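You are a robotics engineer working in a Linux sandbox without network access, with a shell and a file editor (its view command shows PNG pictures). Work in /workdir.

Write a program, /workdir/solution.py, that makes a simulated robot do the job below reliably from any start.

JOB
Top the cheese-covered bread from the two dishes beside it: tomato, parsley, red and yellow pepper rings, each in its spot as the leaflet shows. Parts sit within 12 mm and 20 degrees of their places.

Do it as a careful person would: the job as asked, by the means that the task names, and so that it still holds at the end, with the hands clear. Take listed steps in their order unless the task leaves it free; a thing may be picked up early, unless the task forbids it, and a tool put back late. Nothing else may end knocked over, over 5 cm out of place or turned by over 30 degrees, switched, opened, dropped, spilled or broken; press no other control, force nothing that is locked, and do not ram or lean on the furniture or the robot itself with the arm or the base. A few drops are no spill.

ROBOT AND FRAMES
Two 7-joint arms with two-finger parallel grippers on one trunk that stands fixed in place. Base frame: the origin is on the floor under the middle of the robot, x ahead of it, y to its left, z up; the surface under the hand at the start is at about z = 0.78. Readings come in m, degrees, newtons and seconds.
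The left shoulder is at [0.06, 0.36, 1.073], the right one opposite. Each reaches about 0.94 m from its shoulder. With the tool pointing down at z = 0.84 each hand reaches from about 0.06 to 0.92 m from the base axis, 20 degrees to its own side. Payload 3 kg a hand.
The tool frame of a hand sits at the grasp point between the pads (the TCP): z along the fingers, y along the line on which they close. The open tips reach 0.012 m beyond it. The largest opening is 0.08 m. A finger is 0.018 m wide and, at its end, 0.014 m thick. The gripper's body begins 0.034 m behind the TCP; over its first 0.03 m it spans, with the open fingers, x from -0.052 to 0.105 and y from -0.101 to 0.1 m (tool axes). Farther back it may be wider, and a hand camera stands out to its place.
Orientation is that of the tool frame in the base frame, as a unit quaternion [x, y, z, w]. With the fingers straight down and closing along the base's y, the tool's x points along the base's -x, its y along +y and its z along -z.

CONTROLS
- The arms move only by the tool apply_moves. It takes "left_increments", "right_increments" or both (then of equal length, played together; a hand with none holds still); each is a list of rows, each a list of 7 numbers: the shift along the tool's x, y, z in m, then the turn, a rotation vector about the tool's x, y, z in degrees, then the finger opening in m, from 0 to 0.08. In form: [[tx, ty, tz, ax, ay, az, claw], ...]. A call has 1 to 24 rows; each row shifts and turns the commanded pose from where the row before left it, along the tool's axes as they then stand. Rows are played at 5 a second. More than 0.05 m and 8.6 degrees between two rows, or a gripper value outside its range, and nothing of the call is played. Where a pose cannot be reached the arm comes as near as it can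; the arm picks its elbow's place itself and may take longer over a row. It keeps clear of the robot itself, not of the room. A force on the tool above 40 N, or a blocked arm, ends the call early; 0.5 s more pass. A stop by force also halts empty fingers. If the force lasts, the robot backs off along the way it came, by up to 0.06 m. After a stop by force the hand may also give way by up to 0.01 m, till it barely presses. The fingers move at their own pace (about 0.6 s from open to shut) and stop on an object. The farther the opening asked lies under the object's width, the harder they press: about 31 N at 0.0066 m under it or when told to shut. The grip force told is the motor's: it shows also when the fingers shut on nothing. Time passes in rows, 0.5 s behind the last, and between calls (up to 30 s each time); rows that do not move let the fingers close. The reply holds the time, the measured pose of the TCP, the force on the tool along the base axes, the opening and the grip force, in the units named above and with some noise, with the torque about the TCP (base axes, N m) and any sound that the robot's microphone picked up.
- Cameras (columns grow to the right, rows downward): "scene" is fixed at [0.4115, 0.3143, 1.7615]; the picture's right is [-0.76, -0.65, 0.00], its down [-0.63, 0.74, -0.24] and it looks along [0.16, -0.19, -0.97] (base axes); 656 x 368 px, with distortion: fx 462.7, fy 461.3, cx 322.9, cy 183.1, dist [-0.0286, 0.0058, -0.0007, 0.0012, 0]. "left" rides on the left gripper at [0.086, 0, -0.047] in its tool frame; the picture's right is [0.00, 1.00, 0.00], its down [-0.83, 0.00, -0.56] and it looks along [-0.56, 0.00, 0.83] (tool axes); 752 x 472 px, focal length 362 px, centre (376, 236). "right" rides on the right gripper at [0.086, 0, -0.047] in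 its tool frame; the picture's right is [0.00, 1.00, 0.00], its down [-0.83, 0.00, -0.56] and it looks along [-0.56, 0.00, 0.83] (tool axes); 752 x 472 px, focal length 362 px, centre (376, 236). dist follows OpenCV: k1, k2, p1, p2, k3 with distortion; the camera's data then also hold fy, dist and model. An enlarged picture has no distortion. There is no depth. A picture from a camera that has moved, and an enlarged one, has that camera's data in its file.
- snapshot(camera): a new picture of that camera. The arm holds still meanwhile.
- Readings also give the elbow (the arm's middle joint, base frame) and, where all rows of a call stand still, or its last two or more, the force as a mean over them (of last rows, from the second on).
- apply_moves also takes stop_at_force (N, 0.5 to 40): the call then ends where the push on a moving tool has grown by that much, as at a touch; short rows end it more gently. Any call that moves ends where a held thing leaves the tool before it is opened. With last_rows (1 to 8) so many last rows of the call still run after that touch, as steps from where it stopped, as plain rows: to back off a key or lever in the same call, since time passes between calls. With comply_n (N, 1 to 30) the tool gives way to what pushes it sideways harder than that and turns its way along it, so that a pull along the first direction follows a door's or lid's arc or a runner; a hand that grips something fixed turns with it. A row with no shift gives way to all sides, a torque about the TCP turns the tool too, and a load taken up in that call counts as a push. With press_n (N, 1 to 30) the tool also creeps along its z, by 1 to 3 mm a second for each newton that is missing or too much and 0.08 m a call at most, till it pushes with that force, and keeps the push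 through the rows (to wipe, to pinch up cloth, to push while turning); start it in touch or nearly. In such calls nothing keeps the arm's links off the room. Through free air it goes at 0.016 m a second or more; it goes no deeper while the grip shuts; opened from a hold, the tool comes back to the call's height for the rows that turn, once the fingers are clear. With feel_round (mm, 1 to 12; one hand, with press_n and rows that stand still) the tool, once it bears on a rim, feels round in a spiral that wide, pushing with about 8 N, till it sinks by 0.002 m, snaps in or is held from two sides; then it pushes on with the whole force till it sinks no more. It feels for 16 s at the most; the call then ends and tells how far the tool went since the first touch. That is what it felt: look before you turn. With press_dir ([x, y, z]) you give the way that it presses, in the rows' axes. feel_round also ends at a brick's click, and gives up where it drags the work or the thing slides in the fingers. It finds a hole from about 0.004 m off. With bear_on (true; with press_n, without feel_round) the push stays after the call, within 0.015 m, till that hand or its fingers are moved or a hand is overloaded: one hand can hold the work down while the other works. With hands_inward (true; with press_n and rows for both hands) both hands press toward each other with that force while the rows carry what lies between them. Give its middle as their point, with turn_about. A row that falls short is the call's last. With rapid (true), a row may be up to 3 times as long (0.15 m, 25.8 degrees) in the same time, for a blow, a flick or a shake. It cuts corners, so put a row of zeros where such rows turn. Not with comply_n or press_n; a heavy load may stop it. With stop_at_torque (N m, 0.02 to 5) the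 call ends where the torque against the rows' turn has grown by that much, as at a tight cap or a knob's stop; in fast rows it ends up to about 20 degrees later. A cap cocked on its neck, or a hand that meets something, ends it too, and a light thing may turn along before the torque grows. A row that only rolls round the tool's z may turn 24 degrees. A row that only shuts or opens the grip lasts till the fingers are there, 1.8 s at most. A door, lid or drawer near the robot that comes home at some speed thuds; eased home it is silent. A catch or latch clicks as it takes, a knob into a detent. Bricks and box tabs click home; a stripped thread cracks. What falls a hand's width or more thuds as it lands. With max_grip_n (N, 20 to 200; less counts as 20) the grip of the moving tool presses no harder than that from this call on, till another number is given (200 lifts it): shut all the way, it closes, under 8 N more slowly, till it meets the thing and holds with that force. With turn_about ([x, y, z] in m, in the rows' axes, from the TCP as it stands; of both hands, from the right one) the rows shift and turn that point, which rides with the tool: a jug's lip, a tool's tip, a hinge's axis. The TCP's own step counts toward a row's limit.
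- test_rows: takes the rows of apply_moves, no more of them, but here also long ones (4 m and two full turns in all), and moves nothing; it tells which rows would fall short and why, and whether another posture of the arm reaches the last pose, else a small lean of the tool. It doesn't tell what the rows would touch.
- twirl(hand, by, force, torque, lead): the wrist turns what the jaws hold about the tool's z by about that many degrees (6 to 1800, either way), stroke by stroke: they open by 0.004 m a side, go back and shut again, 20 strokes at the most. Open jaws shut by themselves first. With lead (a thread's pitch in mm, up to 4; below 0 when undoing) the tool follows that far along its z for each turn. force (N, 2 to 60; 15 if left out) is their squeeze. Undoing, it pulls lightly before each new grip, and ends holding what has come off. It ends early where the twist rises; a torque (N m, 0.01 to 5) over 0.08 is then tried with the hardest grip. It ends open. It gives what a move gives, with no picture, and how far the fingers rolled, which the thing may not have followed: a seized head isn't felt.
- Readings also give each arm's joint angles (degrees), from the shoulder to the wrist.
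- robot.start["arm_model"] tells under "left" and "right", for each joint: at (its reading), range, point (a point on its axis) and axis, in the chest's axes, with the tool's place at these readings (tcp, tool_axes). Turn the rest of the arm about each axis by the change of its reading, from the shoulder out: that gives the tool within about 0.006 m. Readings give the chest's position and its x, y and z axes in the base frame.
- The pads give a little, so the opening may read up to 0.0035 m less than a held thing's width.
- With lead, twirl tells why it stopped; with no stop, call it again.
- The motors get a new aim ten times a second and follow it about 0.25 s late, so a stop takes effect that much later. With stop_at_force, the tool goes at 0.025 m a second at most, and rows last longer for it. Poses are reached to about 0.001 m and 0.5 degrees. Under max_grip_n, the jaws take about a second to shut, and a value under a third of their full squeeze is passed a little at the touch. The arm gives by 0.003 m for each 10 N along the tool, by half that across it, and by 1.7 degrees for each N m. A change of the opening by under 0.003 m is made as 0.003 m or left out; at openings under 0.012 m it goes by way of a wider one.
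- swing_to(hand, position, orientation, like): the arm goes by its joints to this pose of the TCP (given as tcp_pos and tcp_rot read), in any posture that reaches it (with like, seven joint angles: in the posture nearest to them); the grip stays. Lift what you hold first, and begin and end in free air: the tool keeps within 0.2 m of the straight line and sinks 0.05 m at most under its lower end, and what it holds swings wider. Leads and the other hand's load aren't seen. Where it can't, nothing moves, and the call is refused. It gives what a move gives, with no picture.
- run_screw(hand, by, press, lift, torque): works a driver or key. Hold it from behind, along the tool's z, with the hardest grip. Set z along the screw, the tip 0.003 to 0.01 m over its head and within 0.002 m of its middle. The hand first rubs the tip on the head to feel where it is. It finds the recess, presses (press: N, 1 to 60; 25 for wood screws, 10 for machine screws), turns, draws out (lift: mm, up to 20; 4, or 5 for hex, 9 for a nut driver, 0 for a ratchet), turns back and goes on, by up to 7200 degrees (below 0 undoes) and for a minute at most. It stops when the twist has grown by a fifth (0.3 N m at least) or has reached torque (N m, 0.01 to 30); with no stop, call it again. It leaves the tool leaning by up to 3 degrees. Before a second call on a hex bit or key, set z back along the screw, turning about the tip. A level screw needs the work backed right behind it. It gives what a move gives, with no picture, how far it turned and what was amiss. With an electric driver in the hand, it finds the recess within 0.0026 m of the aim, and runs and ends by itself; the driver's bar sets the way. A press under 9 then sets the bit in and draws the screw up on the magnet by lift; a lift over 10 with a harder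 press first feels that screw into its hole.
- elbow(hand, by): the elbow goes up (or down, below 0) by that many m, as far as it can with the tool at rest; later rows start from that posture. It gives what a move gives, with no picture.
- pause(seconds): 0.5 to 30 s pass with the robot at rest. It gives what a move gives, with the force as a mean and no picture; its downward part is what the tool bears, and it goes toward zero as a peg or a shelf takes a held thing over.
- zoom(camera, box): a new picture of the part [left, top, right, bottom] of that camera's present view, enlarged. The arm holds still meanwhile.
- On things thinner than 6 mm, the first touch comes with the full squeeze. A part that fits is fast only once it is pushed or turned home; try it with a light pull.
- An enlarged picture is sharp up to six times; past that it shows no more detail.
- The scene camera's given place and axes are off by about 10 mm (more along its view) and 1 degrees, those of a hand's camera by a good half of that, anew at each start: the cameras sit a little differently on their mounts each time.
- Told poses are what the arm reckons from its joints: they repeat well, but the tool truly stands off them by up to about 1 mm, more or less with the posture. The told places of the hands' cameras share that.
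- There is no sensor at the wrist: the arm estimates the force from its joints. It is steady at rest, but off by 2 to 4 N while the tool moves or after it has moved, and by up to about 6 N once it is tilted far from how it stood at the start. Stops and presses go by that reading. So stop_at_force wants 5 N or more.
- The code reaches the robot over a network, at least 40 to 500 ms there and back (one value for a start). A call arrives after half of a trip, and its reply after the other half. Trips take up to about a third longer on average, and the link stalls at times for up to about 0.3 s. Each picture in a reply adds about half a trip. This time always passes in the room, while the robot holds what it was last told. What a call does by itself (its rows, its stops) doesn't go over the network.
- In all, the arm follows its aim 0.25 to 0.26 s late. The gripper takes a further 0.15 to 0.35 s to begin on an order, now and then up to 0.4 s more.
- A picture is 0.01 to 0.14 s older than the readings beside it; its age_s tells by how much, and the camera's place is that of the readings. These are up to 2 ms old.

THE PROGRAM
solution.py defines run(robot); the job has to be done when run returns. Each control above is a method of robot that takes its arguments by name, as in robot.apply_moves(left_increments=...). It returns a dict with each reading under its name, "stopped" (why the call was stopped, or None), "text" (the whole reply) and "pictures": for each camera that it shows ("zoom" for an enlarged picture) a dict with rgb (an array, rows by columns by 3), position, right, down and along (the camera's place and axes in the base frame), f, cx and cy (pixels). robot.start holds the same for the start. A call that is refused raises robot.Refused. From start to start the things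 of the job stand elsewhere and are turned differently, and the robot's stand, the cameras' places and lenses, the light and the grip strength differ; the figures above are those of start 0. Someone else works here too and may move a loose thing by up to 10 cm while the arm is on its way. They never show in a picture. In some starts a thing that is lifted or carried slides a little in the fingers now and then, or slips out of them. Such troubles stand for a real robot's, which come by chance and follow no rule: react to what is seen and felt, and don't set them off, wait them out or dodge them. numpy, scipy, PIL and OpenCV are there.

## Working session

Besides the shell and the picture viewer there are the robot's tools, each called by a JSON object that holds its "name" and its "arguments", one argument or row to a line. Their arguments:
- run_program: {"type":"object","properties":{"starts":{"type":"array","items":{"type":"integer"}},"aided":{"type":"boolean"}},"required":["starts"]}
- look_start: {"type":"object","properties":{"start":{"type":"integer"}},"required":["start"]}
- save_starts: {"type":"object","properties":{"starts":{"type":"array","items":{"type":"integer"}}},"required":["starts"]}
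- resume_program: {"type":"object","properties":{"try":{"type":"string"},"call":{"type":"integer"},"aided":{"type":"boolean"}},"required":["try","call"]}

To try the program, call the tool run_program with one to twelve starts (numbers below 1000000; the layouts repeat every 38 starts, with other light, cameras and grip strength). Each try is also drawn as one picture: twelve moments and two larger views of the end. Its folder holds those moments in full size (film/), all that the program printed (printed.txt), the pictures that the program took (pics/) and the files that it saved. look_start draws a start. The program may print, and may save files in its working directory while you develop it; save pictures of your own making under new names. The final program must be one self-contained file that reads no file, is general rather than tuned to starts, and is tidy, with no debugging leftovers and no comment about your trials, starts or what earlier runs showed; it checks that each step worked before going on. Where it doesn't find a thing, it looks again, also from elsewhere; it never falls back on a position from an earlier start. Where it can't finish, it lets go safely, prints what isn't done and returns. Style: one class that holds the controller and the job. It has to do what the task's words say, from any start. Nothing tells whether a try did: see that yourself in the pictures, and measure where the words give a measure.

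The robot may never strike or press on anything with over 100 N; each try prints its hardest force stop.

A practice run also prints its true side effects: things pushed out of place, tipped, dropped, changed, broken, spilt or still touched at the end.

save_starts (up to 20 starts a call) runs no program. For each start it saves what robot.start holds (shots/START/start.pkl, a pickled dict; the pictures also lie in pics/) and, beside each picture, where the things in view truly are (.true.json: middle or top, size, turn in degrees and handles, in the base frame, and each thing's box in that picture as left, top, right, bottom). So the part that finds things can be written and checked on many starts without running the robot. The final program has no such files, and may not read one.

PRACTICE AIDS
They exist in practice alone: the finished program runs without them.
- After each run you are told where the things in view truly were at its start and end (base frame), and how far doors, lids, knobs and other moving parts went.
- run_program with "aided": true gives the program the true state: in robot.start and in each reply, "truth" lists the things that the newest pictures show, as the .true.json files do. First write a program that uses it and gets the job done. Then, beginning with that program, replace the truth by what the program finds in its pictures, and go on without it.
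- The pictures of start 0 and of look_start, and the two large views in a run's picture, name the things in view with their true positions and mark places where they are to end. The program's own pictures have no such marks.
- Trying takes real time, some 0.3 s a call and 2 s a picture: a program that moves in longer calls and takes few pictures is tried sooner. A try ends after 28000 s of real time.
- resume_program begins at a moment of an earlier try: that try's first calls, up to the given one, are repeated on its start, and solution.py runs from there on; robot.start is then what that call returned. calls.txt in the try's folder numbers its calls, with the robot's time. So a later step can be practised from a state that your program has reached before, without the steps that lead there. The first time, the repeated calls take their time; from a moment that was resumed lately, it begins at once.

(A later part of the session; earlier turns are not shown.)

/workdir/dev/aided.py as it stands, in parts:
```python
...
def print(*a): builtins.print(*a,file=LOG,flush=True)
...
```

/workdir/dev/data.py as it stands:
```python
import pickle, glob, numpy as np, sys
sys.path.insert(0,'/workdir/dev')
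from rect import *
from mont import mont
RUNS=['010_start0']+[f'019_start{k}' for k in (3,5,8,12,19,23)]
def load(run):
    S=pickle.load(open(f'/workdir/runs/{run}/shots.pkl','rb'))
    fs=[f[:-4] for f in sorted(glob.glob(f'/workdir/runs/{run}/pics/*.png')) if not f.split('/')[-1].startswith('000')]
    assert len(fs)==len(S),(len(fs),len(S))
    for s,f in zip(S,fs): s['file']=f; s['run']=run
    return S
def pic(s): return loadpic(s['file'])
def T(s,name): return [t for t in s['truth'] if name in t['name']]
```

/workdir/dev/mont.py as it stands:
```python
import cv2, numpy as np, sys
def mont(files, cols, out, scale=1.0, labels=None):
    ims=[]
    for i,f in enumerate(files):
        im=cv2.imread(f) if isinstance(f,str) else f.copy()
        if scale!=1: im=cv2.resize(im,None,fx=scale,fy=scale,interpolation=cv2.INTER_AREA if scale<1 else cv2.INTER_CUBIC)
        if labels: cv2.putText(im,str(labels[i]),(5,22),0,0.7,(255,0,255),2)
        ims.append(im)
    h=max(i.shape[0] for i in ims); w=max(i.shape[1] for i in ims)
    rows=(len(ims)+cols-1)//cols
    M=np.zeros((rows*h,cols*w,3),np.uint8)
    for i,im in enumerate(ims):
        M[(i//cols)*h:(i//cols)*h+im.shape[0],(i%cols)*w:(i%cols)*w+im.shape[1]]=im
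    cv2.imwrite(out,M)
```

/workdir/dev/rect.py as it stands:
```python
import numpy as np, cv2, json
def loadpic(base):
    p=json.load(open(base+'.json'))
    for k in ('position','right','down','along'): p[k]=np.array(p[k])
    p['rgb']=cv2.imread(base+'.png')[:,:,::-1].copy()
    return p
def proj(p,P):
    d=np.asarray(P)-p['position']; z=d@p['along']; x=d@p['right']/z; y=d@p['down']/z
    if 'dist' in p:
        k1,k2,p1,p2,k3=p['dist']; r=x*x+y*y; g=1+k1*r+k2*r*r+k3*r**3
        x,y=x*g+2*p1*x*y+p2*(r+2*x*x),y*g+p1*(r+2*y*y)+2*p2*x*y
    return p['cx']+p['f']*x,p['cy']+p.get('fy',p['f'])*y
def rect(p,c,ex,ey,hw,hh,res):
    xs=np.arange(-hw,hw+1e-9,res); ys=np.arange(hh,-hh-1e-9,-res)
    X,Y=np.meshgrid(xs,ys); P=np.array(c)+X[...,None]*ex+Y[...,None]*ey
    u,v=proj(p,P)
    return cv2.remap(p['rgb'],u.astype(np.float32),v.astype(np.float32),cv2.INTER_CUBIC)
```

View /workdir/dev/a.png

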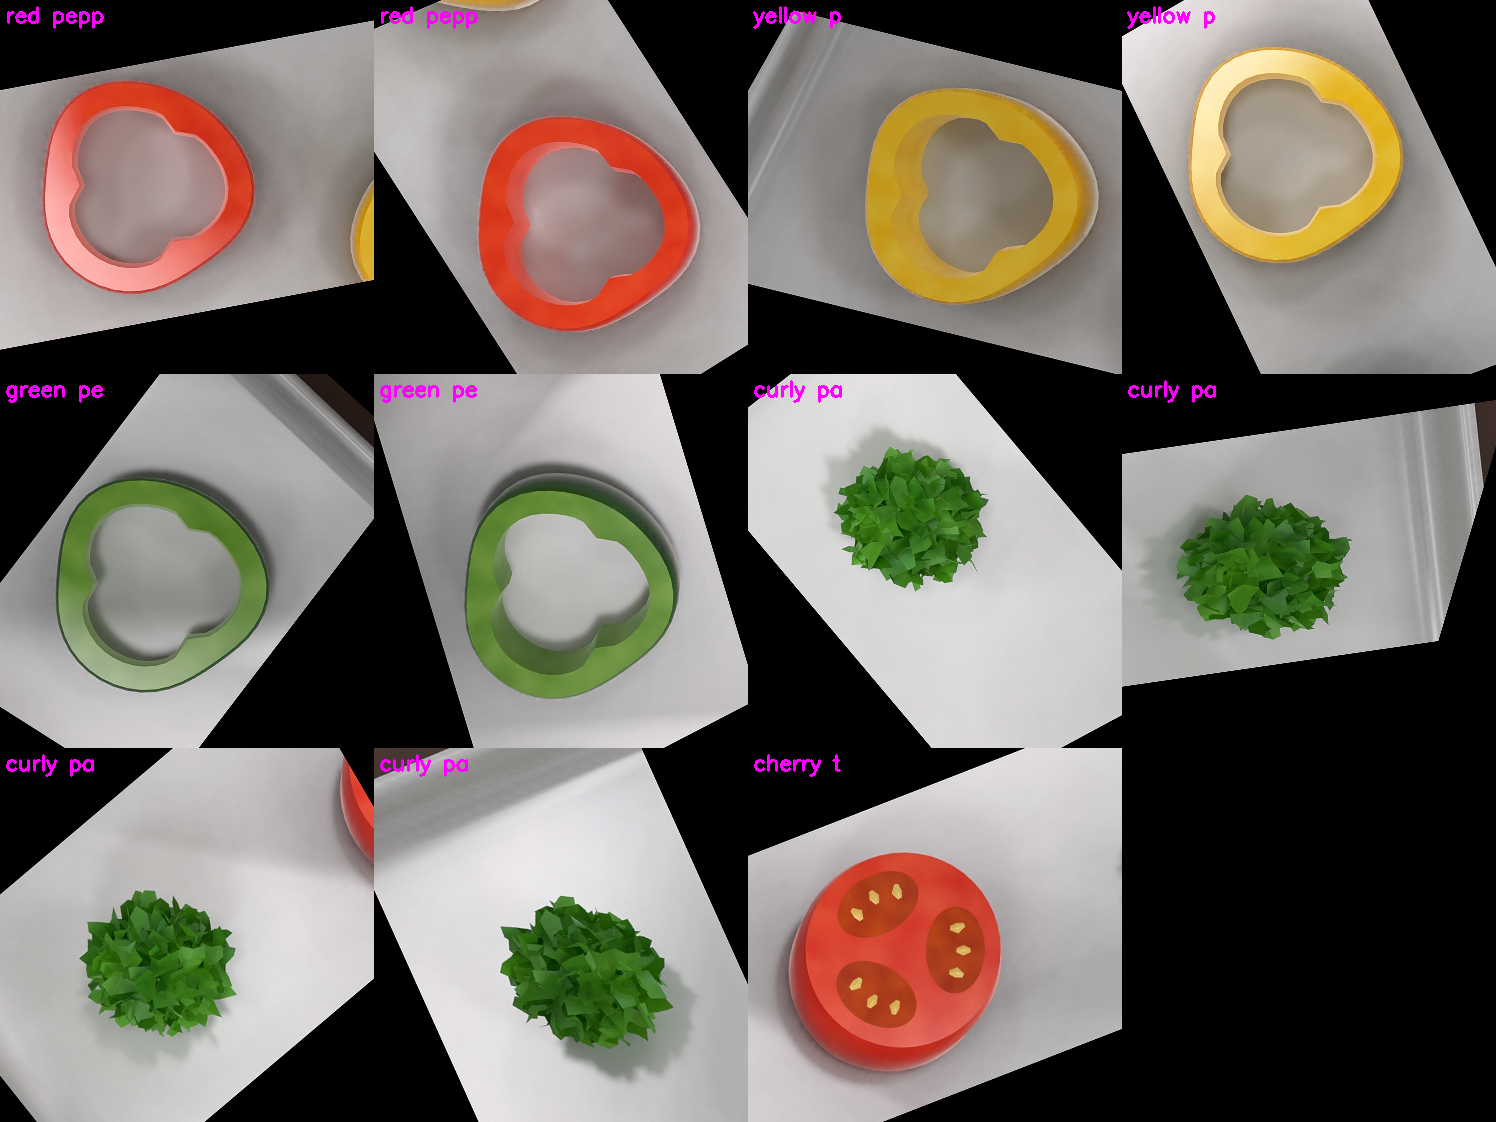

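```bash
cd /workdir && cat > dev/t1.py <<'E'
import sys; sys.path.insert(0,'dev')
from data import *
import json
np.set_printoptions(precision=2,suppress=True,linewidth=200)
def col(p,c,r):
    u,v=proj(p,c)
    if not(10<u<p['rgb'].shape[1]-10 and 10<v<p['rgb'].shape[0]-10): return None
    return np.median(rect(p,c,np.array([1,0,0]),np.array([0,1,0]),r,r,.002).reshape(-1,3),0)
for k in range(26):
    out=[]
    for cam in('scene','left','right'):
        p=loadpic(f'shots/{k}/pics/000_{cam}'); t=json.load(open(f'shots/{k}/pics/000_{cam}.true.json'))['things']
        d=[x for x in t if 'dish' in x['name']]; b=[x for x in t if 'covered' in x['name']]
        c=[col(p,[*x['centre'][:2],.784],.06) for x in d]; c=[x for x in c if x is not None]
        c2=[col(p,[*x['centre'][:2],.814],.03) for x in b]; c2=[x for x in c2 if x is not None]
        out.append('%s D%-16s B%-16s'%(cam[0],c[0].astype(int) if c else '',c2[0].astype(int) if c2 else ''))
    print(k,' '.join(out))
# outlines
P=pickle.load(open('runs/005_start0/parts.pkl','rb'))
for i in (0,4,3,10):
    a,b=P[i]; t,p=(a,b) if 'name' in a else (b,a)
    for k in ('position','right','down','along'): p[k]=np.array(p[k])
    y=np.radians(t['yaw']); ex=np.array([np.cos(y),np.sin(y),0]); ey=np.array([-ex[1],ex[0],0])
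    c=np.array(t['centre']); c[2]=t['foot_top_z'][1]
    im=rect(p,c,ex,ey,.028,.028,.0001); hsv=cv2.cvtColor(im,cv2.COLOR_RGB2HSV)
    if i==10:
        m=((hsv[...,0]>12)&(hsv[...,0]<35)&(hsv[...,1]>80)&(hsv[...,2]>120)).astype(np.uint8)
        n,l,st,cen=cv2.connectedComponentsWithStats(m); cen=cen[1:][st[1:,4]>50]; d=(cen-cen.mean(0))*[.1,-.1]
        print('seeds r',np.hypot(*d.T),'ang',np.degrees(np.arctan2(d[:,1],d[:,0])),st[1:,4][st[1:,4]>50]); continue
    m=((hsv[...,1]>38)&(hsv[...,2]>30)).astype(np.uint8)
    cs,h=cv2.findContours(m,cv2.RETR_LIST,cv2.CHAIN_APPROX_NONE); cs=sorted(cs,key=cv2.contourArea)[::-1][:2]
    M=cv2.moments(cs[0]); cen=np.array([M['m10'],M['m01']])/M['m00']
    for c in cs:
        d=(c[:,0]-cen)*[.1,-.1]; r=np.hypot(*d.T); an=np.arctan2(d[:,1],d[:,0])
        A=np.stack([np.ones_like(an)]+[f(k*an) for k in (3,6,9) for f in (np.cos,np.sin)],1)
        print(t['name'],np.linalg.lstsq(A,r,rcond=None)[0])
E
python dev/t1.py
```

```text
0 s D[213 213 208]    B[216 211 164]    l D[210 200 192]    B[240 228 184]    r D[193 189 158]    B[237 231 183]   
1 s D[177 183 185]    B[197 194 154]    l D[202 200 194]    B[234 230 187]    r D[187 186 173]    B[216 214 171]   
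2 s D[208 197 188]    B[234 212 160]    l D                 B                 r D                 B[206 197 150]   
3 s D[205 209 201]    B[237 230 178]    l D                 B                 r D[217 223 221]    B[196 195 151]   
4 s D[215 213 203]    B[241 229 175]    l D[188 185 177]    B[208 204 159]    r D[237 210 187]    B[246 215 156]   
5 s D[188 188 183]    B[215 205 156]    l D[229 209 192]    B[254 247 188]    r D[204 205 193]    B[230 229 181]   
6 s D[155 161 153]    B[169 170 130]    l D[209 207 195]    B[235 231 179]    r D[180 181 168]    B[204 202 155]   
7 s D[153 156 155]    B[167 166 134]    l D[215 222 224]    B[243 247 208]    r D[182 188 183]    B[210 219 182]   
8 s D[139 140 139]    B[207 216 226]    l D[181 180 180]    B[223 222 181]    r D                 B                
9 s D[149 145 140]    B[203 205 208]    l D[201 201 196]    B[181 179 137]    r D                 B                
10 s D[188 193 185]    B[219 214 164]    l D                 B                 r D[244 240 230]    B[218 205 152]   
11 s D[185 180 174]    B[204 188 141]    l D                 B                 r D                 B[212 201 153]   
12 s D[152 160 162]    B[69 72 66]       l D[215 213 205]    B[218 213 166]    r D                 B                
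13 s D[170 172 169]    B[179 172 133]    l D[183 169 158]    B[197 181 137]    r D[187 175 159]    B[210 197 152]   
14 s D[179 187 187]    B[201 207 167]    l D[254 245 224]    B[255 255 225]    r D[210 203 190]    B[242 234 181]   
15 s D[206 202 190]    B[234 231 183]    l D[224 235 232]    B[232 242 191]    r D[231 219 203]    B[243 231 177]   
16 s D[158 162 158]    B[175 173 157]    l D[220 220 215]    B[248 247 198]    r D[218 199 170]    B[240 218 162]   
17 s D[193 190 186]    B[215 201 153]    l D                 B                 r D                 B[235 225 177]   
18 s D[198 195 193]    B[230 216 168]    l D[193 186 179]    B[224 215 170]    r D                 B[200 187 146]   
19 s D[201 198 190]    B[236 224 176]    l D[184 183 174]    B[201 198 157]    r D[227 220 210]    B[233 220 169]   
20 s D[182 188 183]    B[194 191 147]    l D[201 206 209]    B[200 205 170]    r D[182 179 170]    B[188 182 141]   
21 s D[188 189 187]    B[208 200 158]    l D[186 178 172]    B[192 185 146]    r D[203 195 195]    B[210 207 165]   
22 s D[169 175 176]    B[186 182 142]    l D[199 201 199]    B[224 225 182]    r D                 B[199 196 158]   
23 s D[175 177 171]    B[204 197 150]    l D                 B                 r D[227 222 211]    B[229 216 164]   
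24 s D[166 167 152]    B[187 188 147]    l D[220 213 201]    B[242 237 189]    r D[203 206 206]    B[234 240 192]   
25 s D[148 145 145]    B[151 140 107]    l D[198 195 201]    B[209 205 170]    r D[230 220 214]    B[213 199 152]   
red pepper ring [15.98  0.86 -0.04 -0.    0.    0.   -0.  ]
red pepper ring [7.1  0.8  0.04 0.09 0.08 0.01 0.4 ]
green pepper ring [15.9   0.86 -0.03 -0.   -0.    0.01 -0.01]
green pepper ring [10.9   1.16  0.09 -0.25  0.04  0.13 -0.03]
yellow pepper ring [16.15  0.86 -0.03 -0.    0.01  0.   -0.  ]
yellow pepper ring [ 6.82  0.03  0.17 -0.26  0.1   0.22 -0.04]
seeds r [8.73 9.   8.7  8.77 9.03 8.71 8.76 9.04 8.73] ang [  96.06  119.07  142.18   22.17   -0.71  -23.69 -143.7  -121.01  -98.19] [257 252 252 258 251 253 259 250 260]
```

```bash
mkdir -p /workdir/dev && cd /workdir && cat > dev/core.py <<'E'
from collections import namedtuple
import cv2
import numpy as np
from scipy.optimize import least_squares
from scipy.spatial.transform import Rotation

TABLE, DISH_FLOOR, BOARD_TOP, BREAD_TOP = 0.780, 0.784, 0.796, 0.814
Place = namedtuple('Place', 'xy yaw z shape score', defaults=(TABLE, None, 1.0))
View = namedtuple('View', 'rgb position axes focal centre bend rim')

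def wrap(angle, period=360):
    return (angle + period / 2) % period - period / 2
def heading(angle):
    return np.stack([np.cos(np.radians(angle)), np.sin(np.radians(angle))], -1)
def bearing(v):
    return np.degrees(np.arctan2(v[1], v[0]))
def spin(angle):
    c, s = heading(angle)
    return np.array([[c, -s], [s, c]])
def to_base(place, points):
    return place.xy + np.asarray(points) @ spin(place.yaw).T
def to_local(place, points):
    return (np.asarray(points) - place.xy) @ spin(place.yaw)

def white_of(rgb):
    pixels = rgb[::4, ::4].reshape(-1, 3).astype(float)
    pixels = pixels[(pixels.min(1) > 90) & (pixels.max(1) < 252)]
    ratios = np.log(pixels / pixels[:, 1:2])
    white = np.zeros(3)
    for window in (0.2, 0.12, 0.08, 0.05):
        near = ratios[abs(ratios - white).max(1) < window]
        if len(near):
            white = np.median(near, 0)
    return np.exp(white)

def make_view(picture, white, hand=True):
    axes = np.array([picture[k] for k in ('right', 'down', 'along')], float).T
    focal = np.array([picture['f'], picture.get('fy', picture['f'])])
    return View(picture['rgb'].astype(np.float32) / white.astype(np.float32), np.array(picture['position'], float), axes, focal,
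                np.array([picture['cx'], picture['cy']]), picture.get('dist', [0])[0], 0.32 if hand else np.inf)

def remount(view, error):
    return view._replace(position=view.position + view.axes @ error[:3],
                         axes=view.axes @ Rotation.from_rotvec(error[3:6]).as_matrix(), focal=view.focal*(1+(error[6] if len(error)>6 else 0)))

def slopes(view, xy, z):
    local = (xy - view.position[:2]) @ view.axes[:2] + (z - view.position[2]) * view.axes[2]
    return local[..., :2] / np.maximum(local[..., 2:], 1e-6)

def ground(view, slope, z):
    rays = np.c_[slope, np.ones(len(slope))] @ view.axes.T
    return view.position[:2] + rays[:, :2] * (z - view.position[2]) / rays[:, 2:]

def top_view(view, xy, z, half, res):
    steps = np.arange(-half, half + 1) * res
    slope = np.clip(slopes(view, xy + np.stack(np.meshgrid(steps, steps), -1), z), -2, 2)
    pixels = view.centre + view.focal * slope * (1 + view.bend * (slope ** 2).sum(-1, keepdims=True))
    seen = (pixels >= 0).all(-1) & (pixels <= np.array(view.rgb.shape[1::-1]) - 1).all(-1) & (slope[..., 1] < view.rim)
    return cv2.remap(view.rgb, pixels.astype(np.float32), None, cv2.INTER_LINEAR), seen

def mount_error(views, xy, nf=6, Z=BREAD_TOP):
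    half, res = 110, 0.0005
    sift = cv2.SIFT_create(contrastThreshold=0.02)
    marks = []
    for view in views:
        image, seen = top_view(view, xy, Z, half, res)
        grey = cv2.normalize(image[..., 1], None, 0, 255, cv2.NORM_MINMAX, cv2.CV_8U)
        points, looks = sift.detectAndCompute(cv2.GaussianBlur(grey,(0,0),1), seen.astype(np.uint8))
        marks.append((xy + (np.array([p.pt for p in points]) - half) * res, looks))
    pairs = []
    for i in range(len(views)):
        for j in range(i):
            found = [a for a, b in cv2.BFMatcher().knnMatch(marks[i][1], marks[j][1], k=2) if a.distance < 0.8 * b.distance]
            p, q = marks[i][0][[m.queryIdx for m in found]], marks[j][0][[m.trainIdx for m in found]]
            good = np.linalg.norm(p - q - np.median(p - q, 0), axis=1) < 0.004
            pairs.append((i, j, slopes(views[i], p[good], Z), slopes(views[j], q[good], Z)))
    spread = np.array([0.005] * 3 + [0.01] * 3+[0.01])[:nf]
    def misfit(error):
        fixed = [remount(view, error) for view in views]
        gaps = [(ground(fixed[i], p, Z) - ground(fixed[j], q, Z)).ravel() for i, j, p, q in pairs]
        return np.concatenate(gaps + [error / spread * 0.001])
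    fit = least_squares(misfit, np.zeros(nf), loss='soft_l1', f_scale=0.0005, x_scale=spread)
    return fit.x, np.median(abs(fit.fun)), [len(p[2]) for p in pairs]
E
cat > dev/t2.py <<'E'
import sys; sys.path.insert(0,'dev')
from data import *
from core import *
np.set_printoptions(precision=2,suppress=True,linewidth=200)
for r in RUNS:
    S=load(r)
    for h in('left','right'):
        C=[s for s in S if s['cam']==h and s['tag']=='calib']
        W=[white_of(pic(s)['rgb']) for s in S if s['cam']==h][:7]
        V=[make_view(pic(s),W[0]) for s in C]; xy=np.array(T(C[0],'covered')[0]['centre'][:2])
        print(r,h,'white',' '.join(str(w[[0,2]]) for w in W))
        for nf,Z in((6,.814),(6,.812),(7,.814)):
            e,res,n=mount_error(V,xy,nf,Z)
            print('    ',e[:3]*1000,np.degrees(e[3:6]),e[6:]*100,'res %.2f'%(res*1000),n)
E
time python dev/t2.py
```

```text
010_start0 left white [1.03 0.99] [1.02 0.99] [1.04 0.97] [1.02 0.99] [1.02 1.  ] [1.03 0.99] [1.03 0.99]
     [-9.28  1.73 -3.02] [0.17 1.02 0.13] [] res 0.18 [118, 105, 112]
     [-9.28  0.87 -1.15] [0.16 1.04 0.02] [] res 0.18 [107, 97, 118]
     [-9.28  1.73 -3.02] [0.17 1.02 0.13] [0.] res 0.18 [118, 105, 112]
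010_start0 right white [1.01 0.96] [0.99 0.98] [1.01 0.95] [1.   0.98] [0.98 0.99] [1.02 0.95] [1.02 0.94]
     [-1.68 -0.64 -6.52] [-0.48  0.5  -0.27] [] res 0.21 [123, 141, 150]
     [-1.7  -1.46 -4.58] [-0.47  0.54 -0.48] [] res 0.21 [106, 119, 153]
     [-1.68 -0.64 -6.52] [-0.48  0.5  -0.27] [0.] res 0.21 [123, 141, 150]
019_start3 left white [0.98 0.96] [0.99 0.96] [0.99 0.96] [0.98 0.96] [0.97 0.97] [0.98 0.96] [0.99 0.96]
     [-1.1  -3.72 -9.99] [-0.53 -0.06  0.1 ] [] res 0.20 [123, 111, 126]
     [-1.1  -4.54 -8.38] [-0.54 -0.05  0.03] [] res 0.21 [133, 107, 118]
     [-1.1  -3.72 -9.99] [-0.53 -0.06  0.1 ] [0.] res 0.20 [123, 111, 126]
019_start3 right white [0.98 0.96] [0.96 0.97] [0.98 0.96] [0.98 0.96] [0.96 0.98] [0.98 0.96] [0.98 0.96]
     [-4.31 -0.12 -8.46] [ 0.2  -0.03 -0.24] [] res 0.20 [124, 188, 132]
     [-4.32 -0.93 -6.81] [ 0.2  -0.03 -0.19] [] res 0.19 [110, 148, 123]
     [-4.31 -0.12 -8.46] [ 0.2  -0.03 -0.24] [0.] res 0.20 [124, 188, 132]
019_start5 left white [1.07 0.93] [1.07 0.94] [1.08 0.92] [1.07 0.93] [1.07 0.93] [1.08 0.93] [1.08 0.93]
     [-5.57  0.96 -1.04] [-0.11  0.34 -0.16] [] res 0.20 [91, 93, 147]
     [-5.55  0.18  0.68] [-0.1   0.35 -0.26] [] res 0.20 [110, 92, 148]
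     [-5.57  0.96 -1.04] [-0.11  0.34 -0.16] [0.] res 0.20 [91, 93, 147]
019_start5 right white [0.99 0.96] [0.97 0.99] [1.01 0.95] [0.99 0.98] [0.96 0.99] [1.   0.96] [1.   0.96]
     [ 0.83 -1.58  4.48] [-0.13  0.4  -0.34] [] res 0.19 [177, 213, 172]
     [ 0.86 -2.37  6.15] [-0.12  0.39 -0.34] [] res 0.19 [163, 185, 160]
     [ 0.83 -1.58  4.48] [-0.13  0.4  -0.34] [0.] res 0.19 [177, 213, 172]
019_start8 left white [0.98 1.02] [0.97 1.03] [0.98 1.02] [0.98 1.02] [0.98 1.02] [0.97 1.03] [0.97 1.03]
     [-4.06 -1.45 -6.18] [-0.09 -0.07 -0.1 ] [] res 0.23 [46, 56, 86]
     [-4.04 -2.36 -4.23] [-0.1  -0.08 -0.06] [] res 0.23 [48, 58, 86]
     [-4.06 -1.45 -6.18] [-0.09 -0.07 -0.1 ] [0.] res 0.23 [46, 56, 86]
019_start8 right white [0.99 1.02] [0.99 1.02] [0.99 1.03] [0.97 1.03] [0.97 1.03] [0.97 1.04] [0.97 1.03]
     [-1.67 -2.05 -6.55] [-0.92  0.41  0.29] [] res 0.37 [35, 24, 17]
     [-1.67 -3.42 -3.51] [-0.86  0.47  0.14] [] res 0.37 [35, 32, 23]
     [-1.67 -2.05 -6.55] [-0.92  0.41  0.29] [0.] res 0.37 [35, 24, 17]
019_start12 left white [1.   0.98] [0.99 0.98] [1.   0.98] [1.   0.98] [1.01 0.97]
     [ 2.78  4.22 -8.29] [-0.36 -0.26 -0.28] [] res 0.17 [153, 157, 186]
     [ 2.8   3.4  -6.24] [-0.34 -0.27 -0.26] [] res 0.16 [145, 140, 164]
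     [ 2.78  4.22 -8.29] [-0.36 -0.26 -0.28] [0.] res 0.17 [153, 157, 186]
019_start12 right white [1.   0.96] [0.99 0.97] [0.99 0.97] [0.98 0.97] [0.97 0.98] [0.97 0.98] [0.97 0.97]
     [-1.01 -0.86  8.75] [ 0.22  0.16 -0.48] [] res 0.32 [56, 37, 28]
     [-1.11 -2.31  9.65] [ 0.16  0.2  -0.43] [] res 0.29 [63, 30, 27]
     [-1.01 -0.86  8.75] [ 0.22  0.16 -0.48] [0.] res 0.32 [56, 37, 28]
019_start19 left white [1.   0.97] [1.   0.96] [1.01 0.95] [1.   0.96] [0.99 0.97] [1.01 0.96] [1.   0.96]
     [-1.23 -3.69 -5.31] [-0.52  0.24  0.07] [] res 0.21 [105, 123, 110]
     [-1.22 -4.47 -3.77] [-0.52  0.24  0.06] [] res 0.18 [113, 123, 113]
     [-1.23 -3.69 -5.31] [-0.52  0.24  0.07] [0.] res 0.21 [105, 123, 110]
019_start19 right white [1.05 0.93] [1.03 0.95] [1.06 0.91] [1.04 0.94] [1.02 0.95] [1.05 0.93] [1.05 0.93]
     [ 4.23  0.83 -3.62] [-0.12  0.31 -0.05] [] res 0.20 [126, 149, 125]
     [ 4.17  0.06 -1.79] [-0.11  0.32 -0.04] [] res 0.19 [127, 162, 112]
     [ 4.23  0.83 -3.62] [-0.12  0.31 -0.05] [0.] res 0.20 [126, 149, 125]
019_start23 left white [1.01 0.96] [1.02 0.95] [1.02 0.94] [1.01 0.96] [1.   0.96] [1.02 0.96] [1.02 0.95]
     [-0.24 -5.5   1.  ] [-0.12  0.35 -0.32] [] res 0.26 [25, 23, 113]
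     [-0.37 -5.64  2.33] [ 0.05  0.41 -0.37] [] res 0.26 [16, 16, 103]
     [-0.24 -5.5   1.  ] [-0.12  0.35 -0.32] [0.] res 0.26 [25, 23, 113]
019_start23 right white [1.05 0.91] [1.02 0.94] [1.06 0.89] [1.04 0.93] [1.02 0.94] [1.05 0.91] [1.05 0.91]
     [ 2.89 -1.41 -2.85] [0.09 0.51 0.31] [] res 0.21 [126, 114, 130]
     [ 2.85 -1.82 -0.7 ] [0.21 0.55 0.12] [] res 0.20 [128, 121, 119]
     [ 2.89 -1.41 -2.85] [0.09 0.51 0.31] [0.] res 0.21 [126, 114, 130]
real	0m7.983s
user	0m9.561s
sys	0m0.284s
```

```bash
cd /workdir && cat >> dev/core.py <<'E'

Colour = namedtuple('Colour', 'hue spread saturation')
Shape = namedtuple('Shape', 'name colour outline hole height period margin')
ANGLES = np.arange(0, 360, 5)

def lobed(radius, lobe=0.0):
    return heading(ANGLES) * (radius + lobe * heading(3 * ANGLES)[:, :1])

def rounded(length, width, corner):
    arc = heading(ANGLES + 2.5)
    return np.sign(arc) * (np.array([length, width]) / 2 - corner) + corner * arc

RING = lobed(0.0159, 0.0009), lobed(0.0113, 0.0012), 0.009, 120, 0.003
TOMATO = Shape('tomato slice', Colour(4, 17, 0.3), lobed(0.0152), None, 0.009, 120, 0.003)
RED = Shape('red pepper ring', Colour(4, 14, 0.25), *RING)
YELLOW = Shape('yellow pepper ring', Colour(44, 12, 0.25), *RING)
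GREEN = Shape('green pepper ring', Colour(100, 32, 0.2), *RING)
TUFT = Shape('parsley tuft', Colour(110, 35, 0.3), lobed(0.0095), None, 0.011, 360, 0.004)
BREAD = Shape('bread', Colour(17, 17, 0.62), rounded(0.116, 0.112, 0.008), rounded(0.1, 0.096, 0.008), 0.015, 90, 0.008)
DISH = Shape('dish', None, rounded(0.18, 0.19, 0.016), rounded(0.15,0.16,0.01), 0.002, 180, 0.01)

def tint(image, seen, colour, backdrop=0):
    hue, saturation, value = cv2.split(cv2.cvtColor(cv2.GaussianBlur(image,(0,0),0.7), cv2.COLOR_RGB2HSV))
    if colour is None:
        return np.clip(np.minimum((0.17 - saturation) / 0.05, (value - 105) / 20), -1, 1) * seen
    least = max(colour.saturation, np.median(saturation[seen]) + 0.17 if backdrop and seen.any() else 0)
    return np.clip(np.minimum((colour.spread - abs(wrap(hue - colour.hue))) / 3, (saturation - least) / 0.08), -1, 1) * seen

def stencil(shape, yaw, slant, res):
    half = int((np.linalg.norm(shape.outline, axis=1).max() + np.linalg.norm(slant) * shape.height + shape.margin) / res) + 2
    def layers(outline, depths):
        for depth in depths:
            corners = (outline @ spin(yaw).T + slant * depth) / res + half
            yield cv2.fillPoly(np.zeros((2 * half + 1,) * 2, np.uint8), [np.round(corners * 16).astype(np.int32)], 255, cv2.LINE_AA, 4)
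    depths = np.linspace(0, shape.height, 5)
    body = np.max(list(layers(shape.outline, depths)), 0)
    if shape.hole is not None:
        body = np.minimum(body, 255 - np.min(list(layers(shape.hole, depths[:1] if shape is BREAD else depths)), 0))
    reach = 2 * int(shape.margin / res) + 1
    around = cv2.dilate(body, cv2.getStructuringElement(cv2.MORPH_ELLIPSE, (reach, reach))) - body
    if shape is DISH: around = np.minimum(around, 255-next(layers(shape.outline,[0])))
    return cv2.GaussianBlur((body / body.sum() - around / around.sum()).astype(np.float32) / 2, (0, 0), 1.2)

def locate(view, shape, xy, z, search, res, yaws):
    top = z + shape.height
    slant = (view.position[:2] - xy) / (view.position[2] - z)
    stencils = [stencil(shape, yaw, slant, res) for yaw in yaws]
    steps = int(search / res)
    image, seen = top_view(view, xy, top, len(stencils[0]) // 2 + steps, res)
    marks = tint(image, seen, shape.colour, shape.height<0.012).astype(np.float32)
    scores = np.array([cv2.matchTemplate(marks, s, cv2.TM_CCORR) for s in stencils])
    k, row, col = np.unravel_index(scores.argmax(), scores.shape)
    return Place(xy + (np.array([col, row]) - steps) * res, yaws[k], z, shape, float(scores.max()))
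E
cat > dev/t3.py <<'E'
import sys; sys.path.insert(0,'dev')
from data import *
from core import *
import collections
np.set_printoptions(precision=2,suppress=True,linewidth=200)
Z=float(sys.argv[1]); E=collections.defaultdict(list); rng=np.random.default_rng(0)
def views(Z):
  for r in RUNS:
    S=load(r)
    for h in('left','right'):
        C=[s for s in S if s['cam']==h and s['tag']=='calib']
        W=white_of(pic(C[0])['rgb'])
        V=[make_view(pic(s),W) for s in C]; xy=np.array(T(C[0],'covered')[0]['centre'][:2])
        e,res,n=mount_error(V,xy,6,Z)
        for s in S:
            if s['cam']==h: yield s,remount(make_view(pic(s),W),e)
if __name__=='__main__':
  for s,v in views(Z):
    if s['tag'] not in('hover','dish','placed','calib'): continue
    for t in s['truth']:
        for sh in(TOMATO,RED,YELLOW,GREEN,TUFT,BREAD):
            if (sh.name if sh is not BREAD else 'covered') in t['name'] and t['tilt']<10:
                c=np.array(t['centre'][:2]); z=t['foot_top_z'][0]
                sl=slopes(v,c,z)
                if abs(sl[0])>.85 or not -.55<sl[1]<.22 or np.linalg.norm(v.position[:2]-c)>1.0*(v.position[2]-z): continue
                if sh is BREAD: p=locate(v,sh,c+rng.uniform(-.003,.003,2),z,.01,.001,t['yaw']+np.arange(-10,10.1,1))
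                else: p=locate(v,sh,c+rng.uniform(-.002,.002,2),z,.006,.0004,np.arange(0,120,4) if sh.hole is not None else [0])
                d=p.xy-c; u=c-v.position[:2]; u/=np.linalg.norm(u)
                row=[d@u*1000,np.cross(u,d)*1000,*(d@spin(t['yaw'])*1000),wrap(p.yaw-t['yaw'],sh.period) if sh.hole is not None else 0,p.score]
                E[sh.name,s['tag'],'bread' if z>.8 else 'dish'].append(row)
                if np.linalg.norm(d)>.003 or abs(row[4])>12 or p.score<.45: print('BAD',s['file'][14:],s['tag'],sh.name,np.array(row))
  for k in sorted(E):
    a=np.array(E[k]); print('%-40s'%' '.join(k),len(a),'mean',a.mean(0),'sd',a.std(0),'min',a[:,5].min().round(2))
E
time python dev/t3.py 0.812 2>&1 | grep -v -i deprec | grep -v "row=\["
```

```text
BAD 010_start0/pics/011_left calib bread [ 0.25  0.18  0.06  0.3  -1.    0.45]
BAD 010_start0/pics/015_left calib bread [-0.06 -0.1   0.07  0.1   0.    0.39]
BAD 010_start0/pics/070_left placed bread [-2.44  0.53  2.47  0.36 -1.    0.28]
BAD 010_start0/pics/086_left placed bread [ 6.4  -1.63 -3.32  5.71  7.    0.29]
BAD 010_start0/pics/102_left placed bread [-0.62  0.52 -0.26 -0.77 -3.    0.24]
BAD 010_start0/pics/106_left hover yellow pepper ring [ 1.89  0.33 -1.65 -0.98 14.    0.51]
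BAD 010_start0/pics/118_left hover yellow pepper ring [ 1.87  0.55 -1.54 -1.19 14.    0.51]
BAD 010_start0/pics/143_left hover yellow pepper ring [ 1.89  0.36 -1.63 -1.03 22.    0.51]
BAD 010_start0/pics/168_left hover yellow pepper ring [ 1.39  0.51 -1.12 -0.98 18.    0.5 ]
BAD 010_start0/pics/180_left hover yellow pepper ring [ 1.88  0.27 -1.66 -0.94 18.    0.51]
BAD 010_start0/pics/203_left placed bread [ 0.42  1.54 -0.29  1.57  0.    0.25]
BAD 010_start0/pics/217_left placed bread [ 3.33 -1.31  2.83  2.19 -7.    0.3 ]
BAD 010_start0/pics/231_left placed bread [3.65 3.62 0.94 5.06 2.   0.29]
BAD 010_start0/pics/245_left placed bread [ 1.85 -0.43  0.81  1.72 -2.    0.25]
BAD 010_start0/pics/030_right calib bread [ 1.32 -2.05  1.51  1.91 -1.    0.43]
BAD 010_start0/pics/030_right calib green pepper ring [-1.63 -2.86  1.43  2.97 -1.    0.75]
BAD 010_start0/pics/034_right calib bread [-1.02  0.63  1.06  0.57 -1.    0.38]
BAD 010_start0/pics/052_right placed bread [ 0.63 -1.12 -0.91  0.91 -1.    0.34]
BAD 019_start3/pics/017_left calib bread [-0.12 -0.66  0.43  0.52  0.    0.4 ]
BAD 019_start3/pics/076_left placed bread [-2.87  1.01  2.81 -1.18  0.    0.29]
BAD 019_start3/pics/094_left placed red pepper ring [ 0.41 -0.02 -0.23  0.34  3.    0.41]
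BAD 019_start3/pics/094_left placed bread [-0.39  0.   -0.28  0.27 -1.    0.35]
BAD 019_start3/pics/109_left placed bread [-0.68  0.42 -0.52  0.61  2.    0.29]
BAD 019_start3/pics/124_left placed bread [5.02 2.4  1.81 5.26 5.   0.29]
BAD 019_start3/pics/139_left placed bread [ 1.82  0.53  1.88 -0.26  4.    0.3 ]
BAD 019_start3/pics/154_left placed bread [2.51 2.07 1.38 2.94 5.   0.33]
BAD 019_start3/pics/168_left placed parsley tuft [ 0.36 -0.26  0.44  0.05  0.    0.22]
BAD 019_start3/pics/168_left placed bread [ 2.92  1.84 -0.11  3.45 -1.    0.32]
BAD 019_start3/pics/183_left placed parsley tuft [-0.54 -0.1   0.43 -0.34  0.    0.32]
BAD 019_start3/pics/183_left placed bread [ 3.87 -1.75 -0.07  4.25  1.    0.33]
BAD 019_start3/pics/035_right calib bread [-0.12 -0.3  -0.12  0.3   0.    0.39]
BAD 019_start3/pics/055_right placed bread [ 2.45 -0.05 -2.43  0.3  -2.    0.37]
BAD 019_start5/pics/015_left calib bread [ 1.07 -0.66 -1.    0.76 -2.    0.4 ]
BAD 019_start5/pics/075_left placed bread [-3.6   1.39  3.84  0.43  0.    0.27]
BAD 019_start5/pics/090_left placed bread [ 5.24  0.19 -4.9   1.87 -4.    0.29]
BAD 019_start5/pics/106_left placed tomato slice [ 0.1   0.03 -0.1  -0.05  0.    0.42]
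BAD 019_start5/pics/106_left placed bread [ 6.24 -2.17 -6.48  1.27  0.    0.31]
BAD 019_start5/pics/121_left placed bread [-1.28 -3.94  2.99  2.87  3.    0.25]
BAD 019_start5/pics/137_left placed bread [ 0.82 -0.12  0.7  -0.44  2.    0.28]
BAD 019_start5/pics/152_left placed bread [2.01 2.55 0.48 3.21 4.   0.31]
BAD 019_start5/pics/166_left placed bread [ 3.9  -0.98 -0.67  3.96 -3.    0.32]
BAD 019_start5/pics/034_right calib bread [-0.8  -0.4   0.18  0.87  0.    0.38]
BAD 019_start5/pics/053_right placed bread [ 1.44 -1.13 -1.57  0.94  0.    0.34]
BAD 019_start8/pics/008_left calib bread [-0.39  0.13 -0.07 -0.41 -1.    0.44]
BAD 019_start8/pics/012_left calib bread [ 0.4  -0.17  0.43  0.05 -1.    0.4 ]
BAD 019_start8/pics/016_left calib bread [ 0.63  0.91 -0.88 -0.67 -2.    0.37]
BAD 019_start8/pics/1223_left hover red pepper ring [-8.71 -3.06  0.5   9.22 28.    0.  ]
BAD 019_start8/pics/1234_left placed bread [ 0.3  -0.35  0.33  0.32  0.    0.31]
BAD 019_start8/pics/140_left placed yellow pepper ring [ -5.63   1.54   5.51   1.93 -50.     0.  ]
BAD 019_start8/pics/140_left placed bread [-0.89  1.07  1.24 -0.63 -1.    0.32]
BAD 019_start8/pics/038_right calib bread [ 0.53  0.44 -0.59  0.34  0.    0.42]
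BAD 019_start8/pics/042_right calib bread [ 5.02 -1.72 -4.94 -1.94  1.    0.38]
BAD 019_start8/pics/065_right placed bread [ 1.17 -2.04 -0.56 -2.29 -2.    0.27]
BAD 019_start8/pics/1758_right placed red pepper ring [-5.54  1.46  5.67  0.83 30.    0.  ]
BAD 019_start8/pics/1758_right placed yellow pepper ring [ -2.17   3.6    3.35   2.55 -54.     0.03]
BAD 019_start8/pics/1758_right placed tomato slice [ 0.39 -2.74  0.99 -2.58  0.    0.01]
BAD 019_start8/pics/1758_right placed bread [-2.83  1.76 -3.13  1.14  2.    0.07]
BAD 019_start12/pics/016_left calib bread [ 0.    0.08 -0.04 -0.07  0.    0.42]
BAD 019_start12/pics/019_left dish yellow pepper ring [ 0.25 -0.18 -0.19  0.24  0.    0.32]
BAD 019_start12/pics/031_right calib bread [ 1.46  1.14 -1.77 -0.54 -1.    0.4 ]
BAD 019_start12/pics/037_right calib bread [ 0.45  0.01 -0.16  0.42  0.    0.4 ]
BAD 019_start12/pics/041_right calib bread [ 4.67 -1.22 -4.35 -2.08  1.    0.36]
BAD 019_start12/pics/063_right placed bread [ 1.07 -0.51  0.43 -1.1  -1.    0.25]
BAD 019_start12/pics/2090_right placed bread [ 5.19  0.67  2.8  -4.42  2.    0.25]
BAD 019_start12/pics/2604_right placed bread [ 6.29  0.23 -5.31 -3.37  3.    0.29]
BAD 019_start19/pics/017_left calib bread [-0.76  0.26  0.62 -0.51  0.    0.41]
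BAD 019_start19/pics/072_left placed bread [-2.34  0.29  1.54 -1.79 -3.    0.28]
BAD 019_start19/pics/087_left placed bread [ 5.03 -0.81 -1.87  4.74  7.    0.31]
BAD 019_start19/pics/103_left placed bread [-0.71 -0.21  0.33 -0.66 -3.    0.24]
BAD 019_start19/pics/118_left placed bread [4.94 0.76 0.5  4.98 2.   0.32]
BAD 019_start19/pics/133_left placed bread [ 2.12 -1.11  1.46 -1.89  3.    0.31]
BAD 019_start19/pics/148_left placed bread [2.51 0.79 1.91 1.8  4.   0.32]
BAD 019_start19/pics/163_left placed parsley tuft [-0.68 -0.41 -0.16 -0.78  0.    0.33]
BAD 019_start19/pics/163_left placed bread [ 4.07  2.02 -0.09  4.54  2.    0.34]
BAD 019_start19/pics/177_left placed bread [ 3.78 -2.37  0.51  4.43  1.    0.32]
BAD 019_start19/pics/034_right calib bread [ 0.58  0.03 -0.42 -0.41 -1.    0.38]
BAD 019_start19/pics/053_right placed bread [ 1.14  0.16 -1.09  0.37 -3.    0.31]
BAD 019_start23/pics/019_left calib bread [ 0.66  0.44 -0.79 -0.09 -2.    0.39]
BAD 019_start23/pics/097_left placed red pepper ring [ 1.21 -1.01 -0.82  1.34 -5.    0.35]
BAD 019_start23/pics/097_left placed bread [-0.19 -0.29 -0.15  0.31 -1.    0.4 ]
BAD 019_start23/pics/112_left placed bread [-1.14 -0.48 -1.2   0.34  0.    0.3 ]
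BAD 019_start23/pics/151_left hover parsley tuft [ 2.94 -0.86 -2.15  2.19  0.    0.75]
BAD 019_start23/pics/163_left placed bread [-0.05 -0.39 -0.22 -0.33  0.    0.29]
BAD 019_start23/pics/177_left placed bread [2.37 2.16 1.18 2.98 3.   0.29]
BAD 019_start23/pics/039_right calib bread [ 2.2  -0.39 -2.06 -0.86 -1.    0.38]
BAD 019_start23/pics/059_right placed bread [ 2.26  1.38 -2.58 -0.6  -1.    0.33]
BAD 019_start23/pics/195_right placed bread [ 1.35 -1.   -1.27 -1.11 -3.    0.24]
BAD 019_start23/pics/209_right placed bread [ 3.05  0.46 -1.02 -2.91 -4.    0.28]
bread calib dish                         42 mean [ 0.61 -0.09 -0.33  0.12 -0.57  0.44] sd [1.21 0.72 1.27 0.78 0.73 0.05] min 0.36
bread placed dish                        48 mean [ 1.69  0.13 -0.11  1.07  0.35  0.29] sd [2.56 1.45 2.13 2.42 2.93 0.05] min 0.07
green pepper ring calib dish             17 mean [ 0.22 -0.37 -0.35  0.08  2.29  0.75] sd [1.13 1.4  1.17 1.39 3.3  0.07] min 0.5
green pepper ring dish dish              14 mean [ 0.61 -0.38 -0.97  0.41  0.79  0.78] sd [0.67 0.79 0.38 0.58 1.82 0.02] min 0.73
green pepper ring hover dish             24 mean [-0.36  0.31 -0.92  0.87 -0.33  0.67] sd [0.78 1.06 0.39 0.47 1.62 0.05] min 0.58
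parsley tuft calib dish                  30 mean [ 0.33  0.26 -0.07  0.19  0.    0.71] sd [1.13 0.75 1.09 0.89 0.   0.05] min 0.55
parsley tuft dish dish                   28 mean [ 0.07 -0.15 -0.02  0.18  0.    0.83] sd [0.87 0.86 0.89 0.84 0.   0.04] min 0.74
parsley tuft hover dish                  44 mean [ 0.73 -0.02  0.19 -0.05  0.    0.74] sd [0.93 0.68 0.98 0.93 0.   0.03] min 0.68
parsley tuft placed bread                37 mean [ 0.85 -0.09  0.17 -0.02  0.    0.63] sd [0.77 0.62 0.89 0.94 0.   0.12] min 0.22
red pepper ring calib dish               8 mean [ 0.36 -0.68 -0.96  0.09 -2.25  0.83] sd [1.11 0.79 0.77 0.97 1.98 0.01] min 0.81
red pepper ring dish dish                14 mean [ 0.73 -0.36 -1.02  0.23  0.07  0.78] sd [0.62 0.71 0.51 0.46 2.19 0.09] min 0.46
red pepper ring hover dish               14 mean [-0.71 -0.58 -0.61  0.76  1.71  0.68] sd [2.35 1.06 0.71 2.46 7.64 0.19] min 0.0
red pepper ring placed bread             51 mean [-0.15 -0.1  -0.86  0.28  0.35  0.66] sd [1.31 0.95 1.18 0.65 5.16 0.12] min 0.0
tomato slice calib dish                  7 mean [-0.09  0.2  -0.24  0.08  0.    0.81] sd [0.95 0.77 0.43 1.14 0.   0.02] min 0.77
tomato slice dish dish                   7 mean [-0.06 -0.21  0.11  0.32  0.    0.84] sd [0.65 1.03 0.93 0.74 0.   0.01] min 0.82
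tomato slice hover dish                  7 mean [-0.13 -0.45  0.04  0.22  0.    0.8 ] sd [1.09 0.63 0.97 0.91 0.   0.01] min 0.79
tomato slice placed bread                42 mean [ 0.37 -0.21  0.32 -0.05  0.    0.77] sd [0.79 0.79 0.85 0.77 0.   0.14] min 0.01
yellow pepper ring calib dish            15 mean [-0.43 -0.02 -0.69 -0.08  1.07  0.8 ] sd [0.96 1.08 0.82 1.06 4.2  0.07] min 0.56
yellow pepper ring dish dish             14 mean [ 0.34 -0.25 -0.95 -0.09 -0.64  0.74] sd [0.76 0.74 0.48 0.4  1.91 0.14] min 0.32
yellow pepper ring hover dish            32 mean [ 0.43 -0.08 -1.04 -0.26  3.41  0.69] sd [1.06 0.83 0.58 0.72 6.79 0.1 ] min 0.5
yellow pepper ring placed bread          30 mean [-0.61 -0.03 -0.71  0.39 -3.67  0.67] sd [ 1.46  1.15  1.55  0.88 13.21  0.18] min 0.0
real	0m17.198s
user	0m17.948s
sys	0m0.100s
```

```bash
cd /workdir && cat > dev/t4.py <<'E'
import sys; sys.path.insert(0,'dev'); want=sys.argv[1:]; sys.argv=['',.812]
from t3 import *
ims=[]
for s,v in views(.812):
    for w in want:
        f,name=w.split(':')
        if not s['file'].endswith(f.replace('/','/pics/')): continue
        sh=globals()[name]
        for t in T(s,sh.name if sh is not BREAD else 'covered')[:2]:
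            c=np.array(t['centre'][:2]); z=t['foot_top_z'][0]; res=.0006 if sh is BREAD else .0002
            im,seen=top_view(v,c,z+sh.height,130,res); m=tint(im,seen,sh.colour,sh is not BREAD)
            if seen.mean()<.3: continue
            st=stencil(sh,t['yaw'],(v.position[:2]-c)/(v.position[2]-z),res); st=cv2.warpAffine(st,np.float32([[1,0,130-len(st)//2],[0,1,130-len(st)//2]]),(261,261))
            a=np.clip(im,0,255).astype(np.uint8)[:,:,::-1].copy(); b=np.repeat((m*127+127).astype(np.uint8)[...,None],3,2)
            cs,_=cv2.findContours((st>0).astype(np.uint8),cv2.RETR_LIST,cv2.CHAIN_APPROX_NONE); cv2.drawContours(b,cs,-1,(0,0,255))
            ims.append(np.hstack([a,b]))
mont(ims,3,'dev/a.png')
E
python dev/t4.py 010_start0/011_left:BREAD 010_start0/086_left:BREAD start3/124_left:BREAD start8/042_right:BREAD start5/106_left:BREAD start12/008_left:BREAD 010_start0/143_left:YELLOW start12/019_left:YELLOW start3/094_left:RED start3/168_left:TUFT start5/106_left:TOMATO start8/1223_left:RED start23/151_left:TUFT
```

```text
(no output)
```

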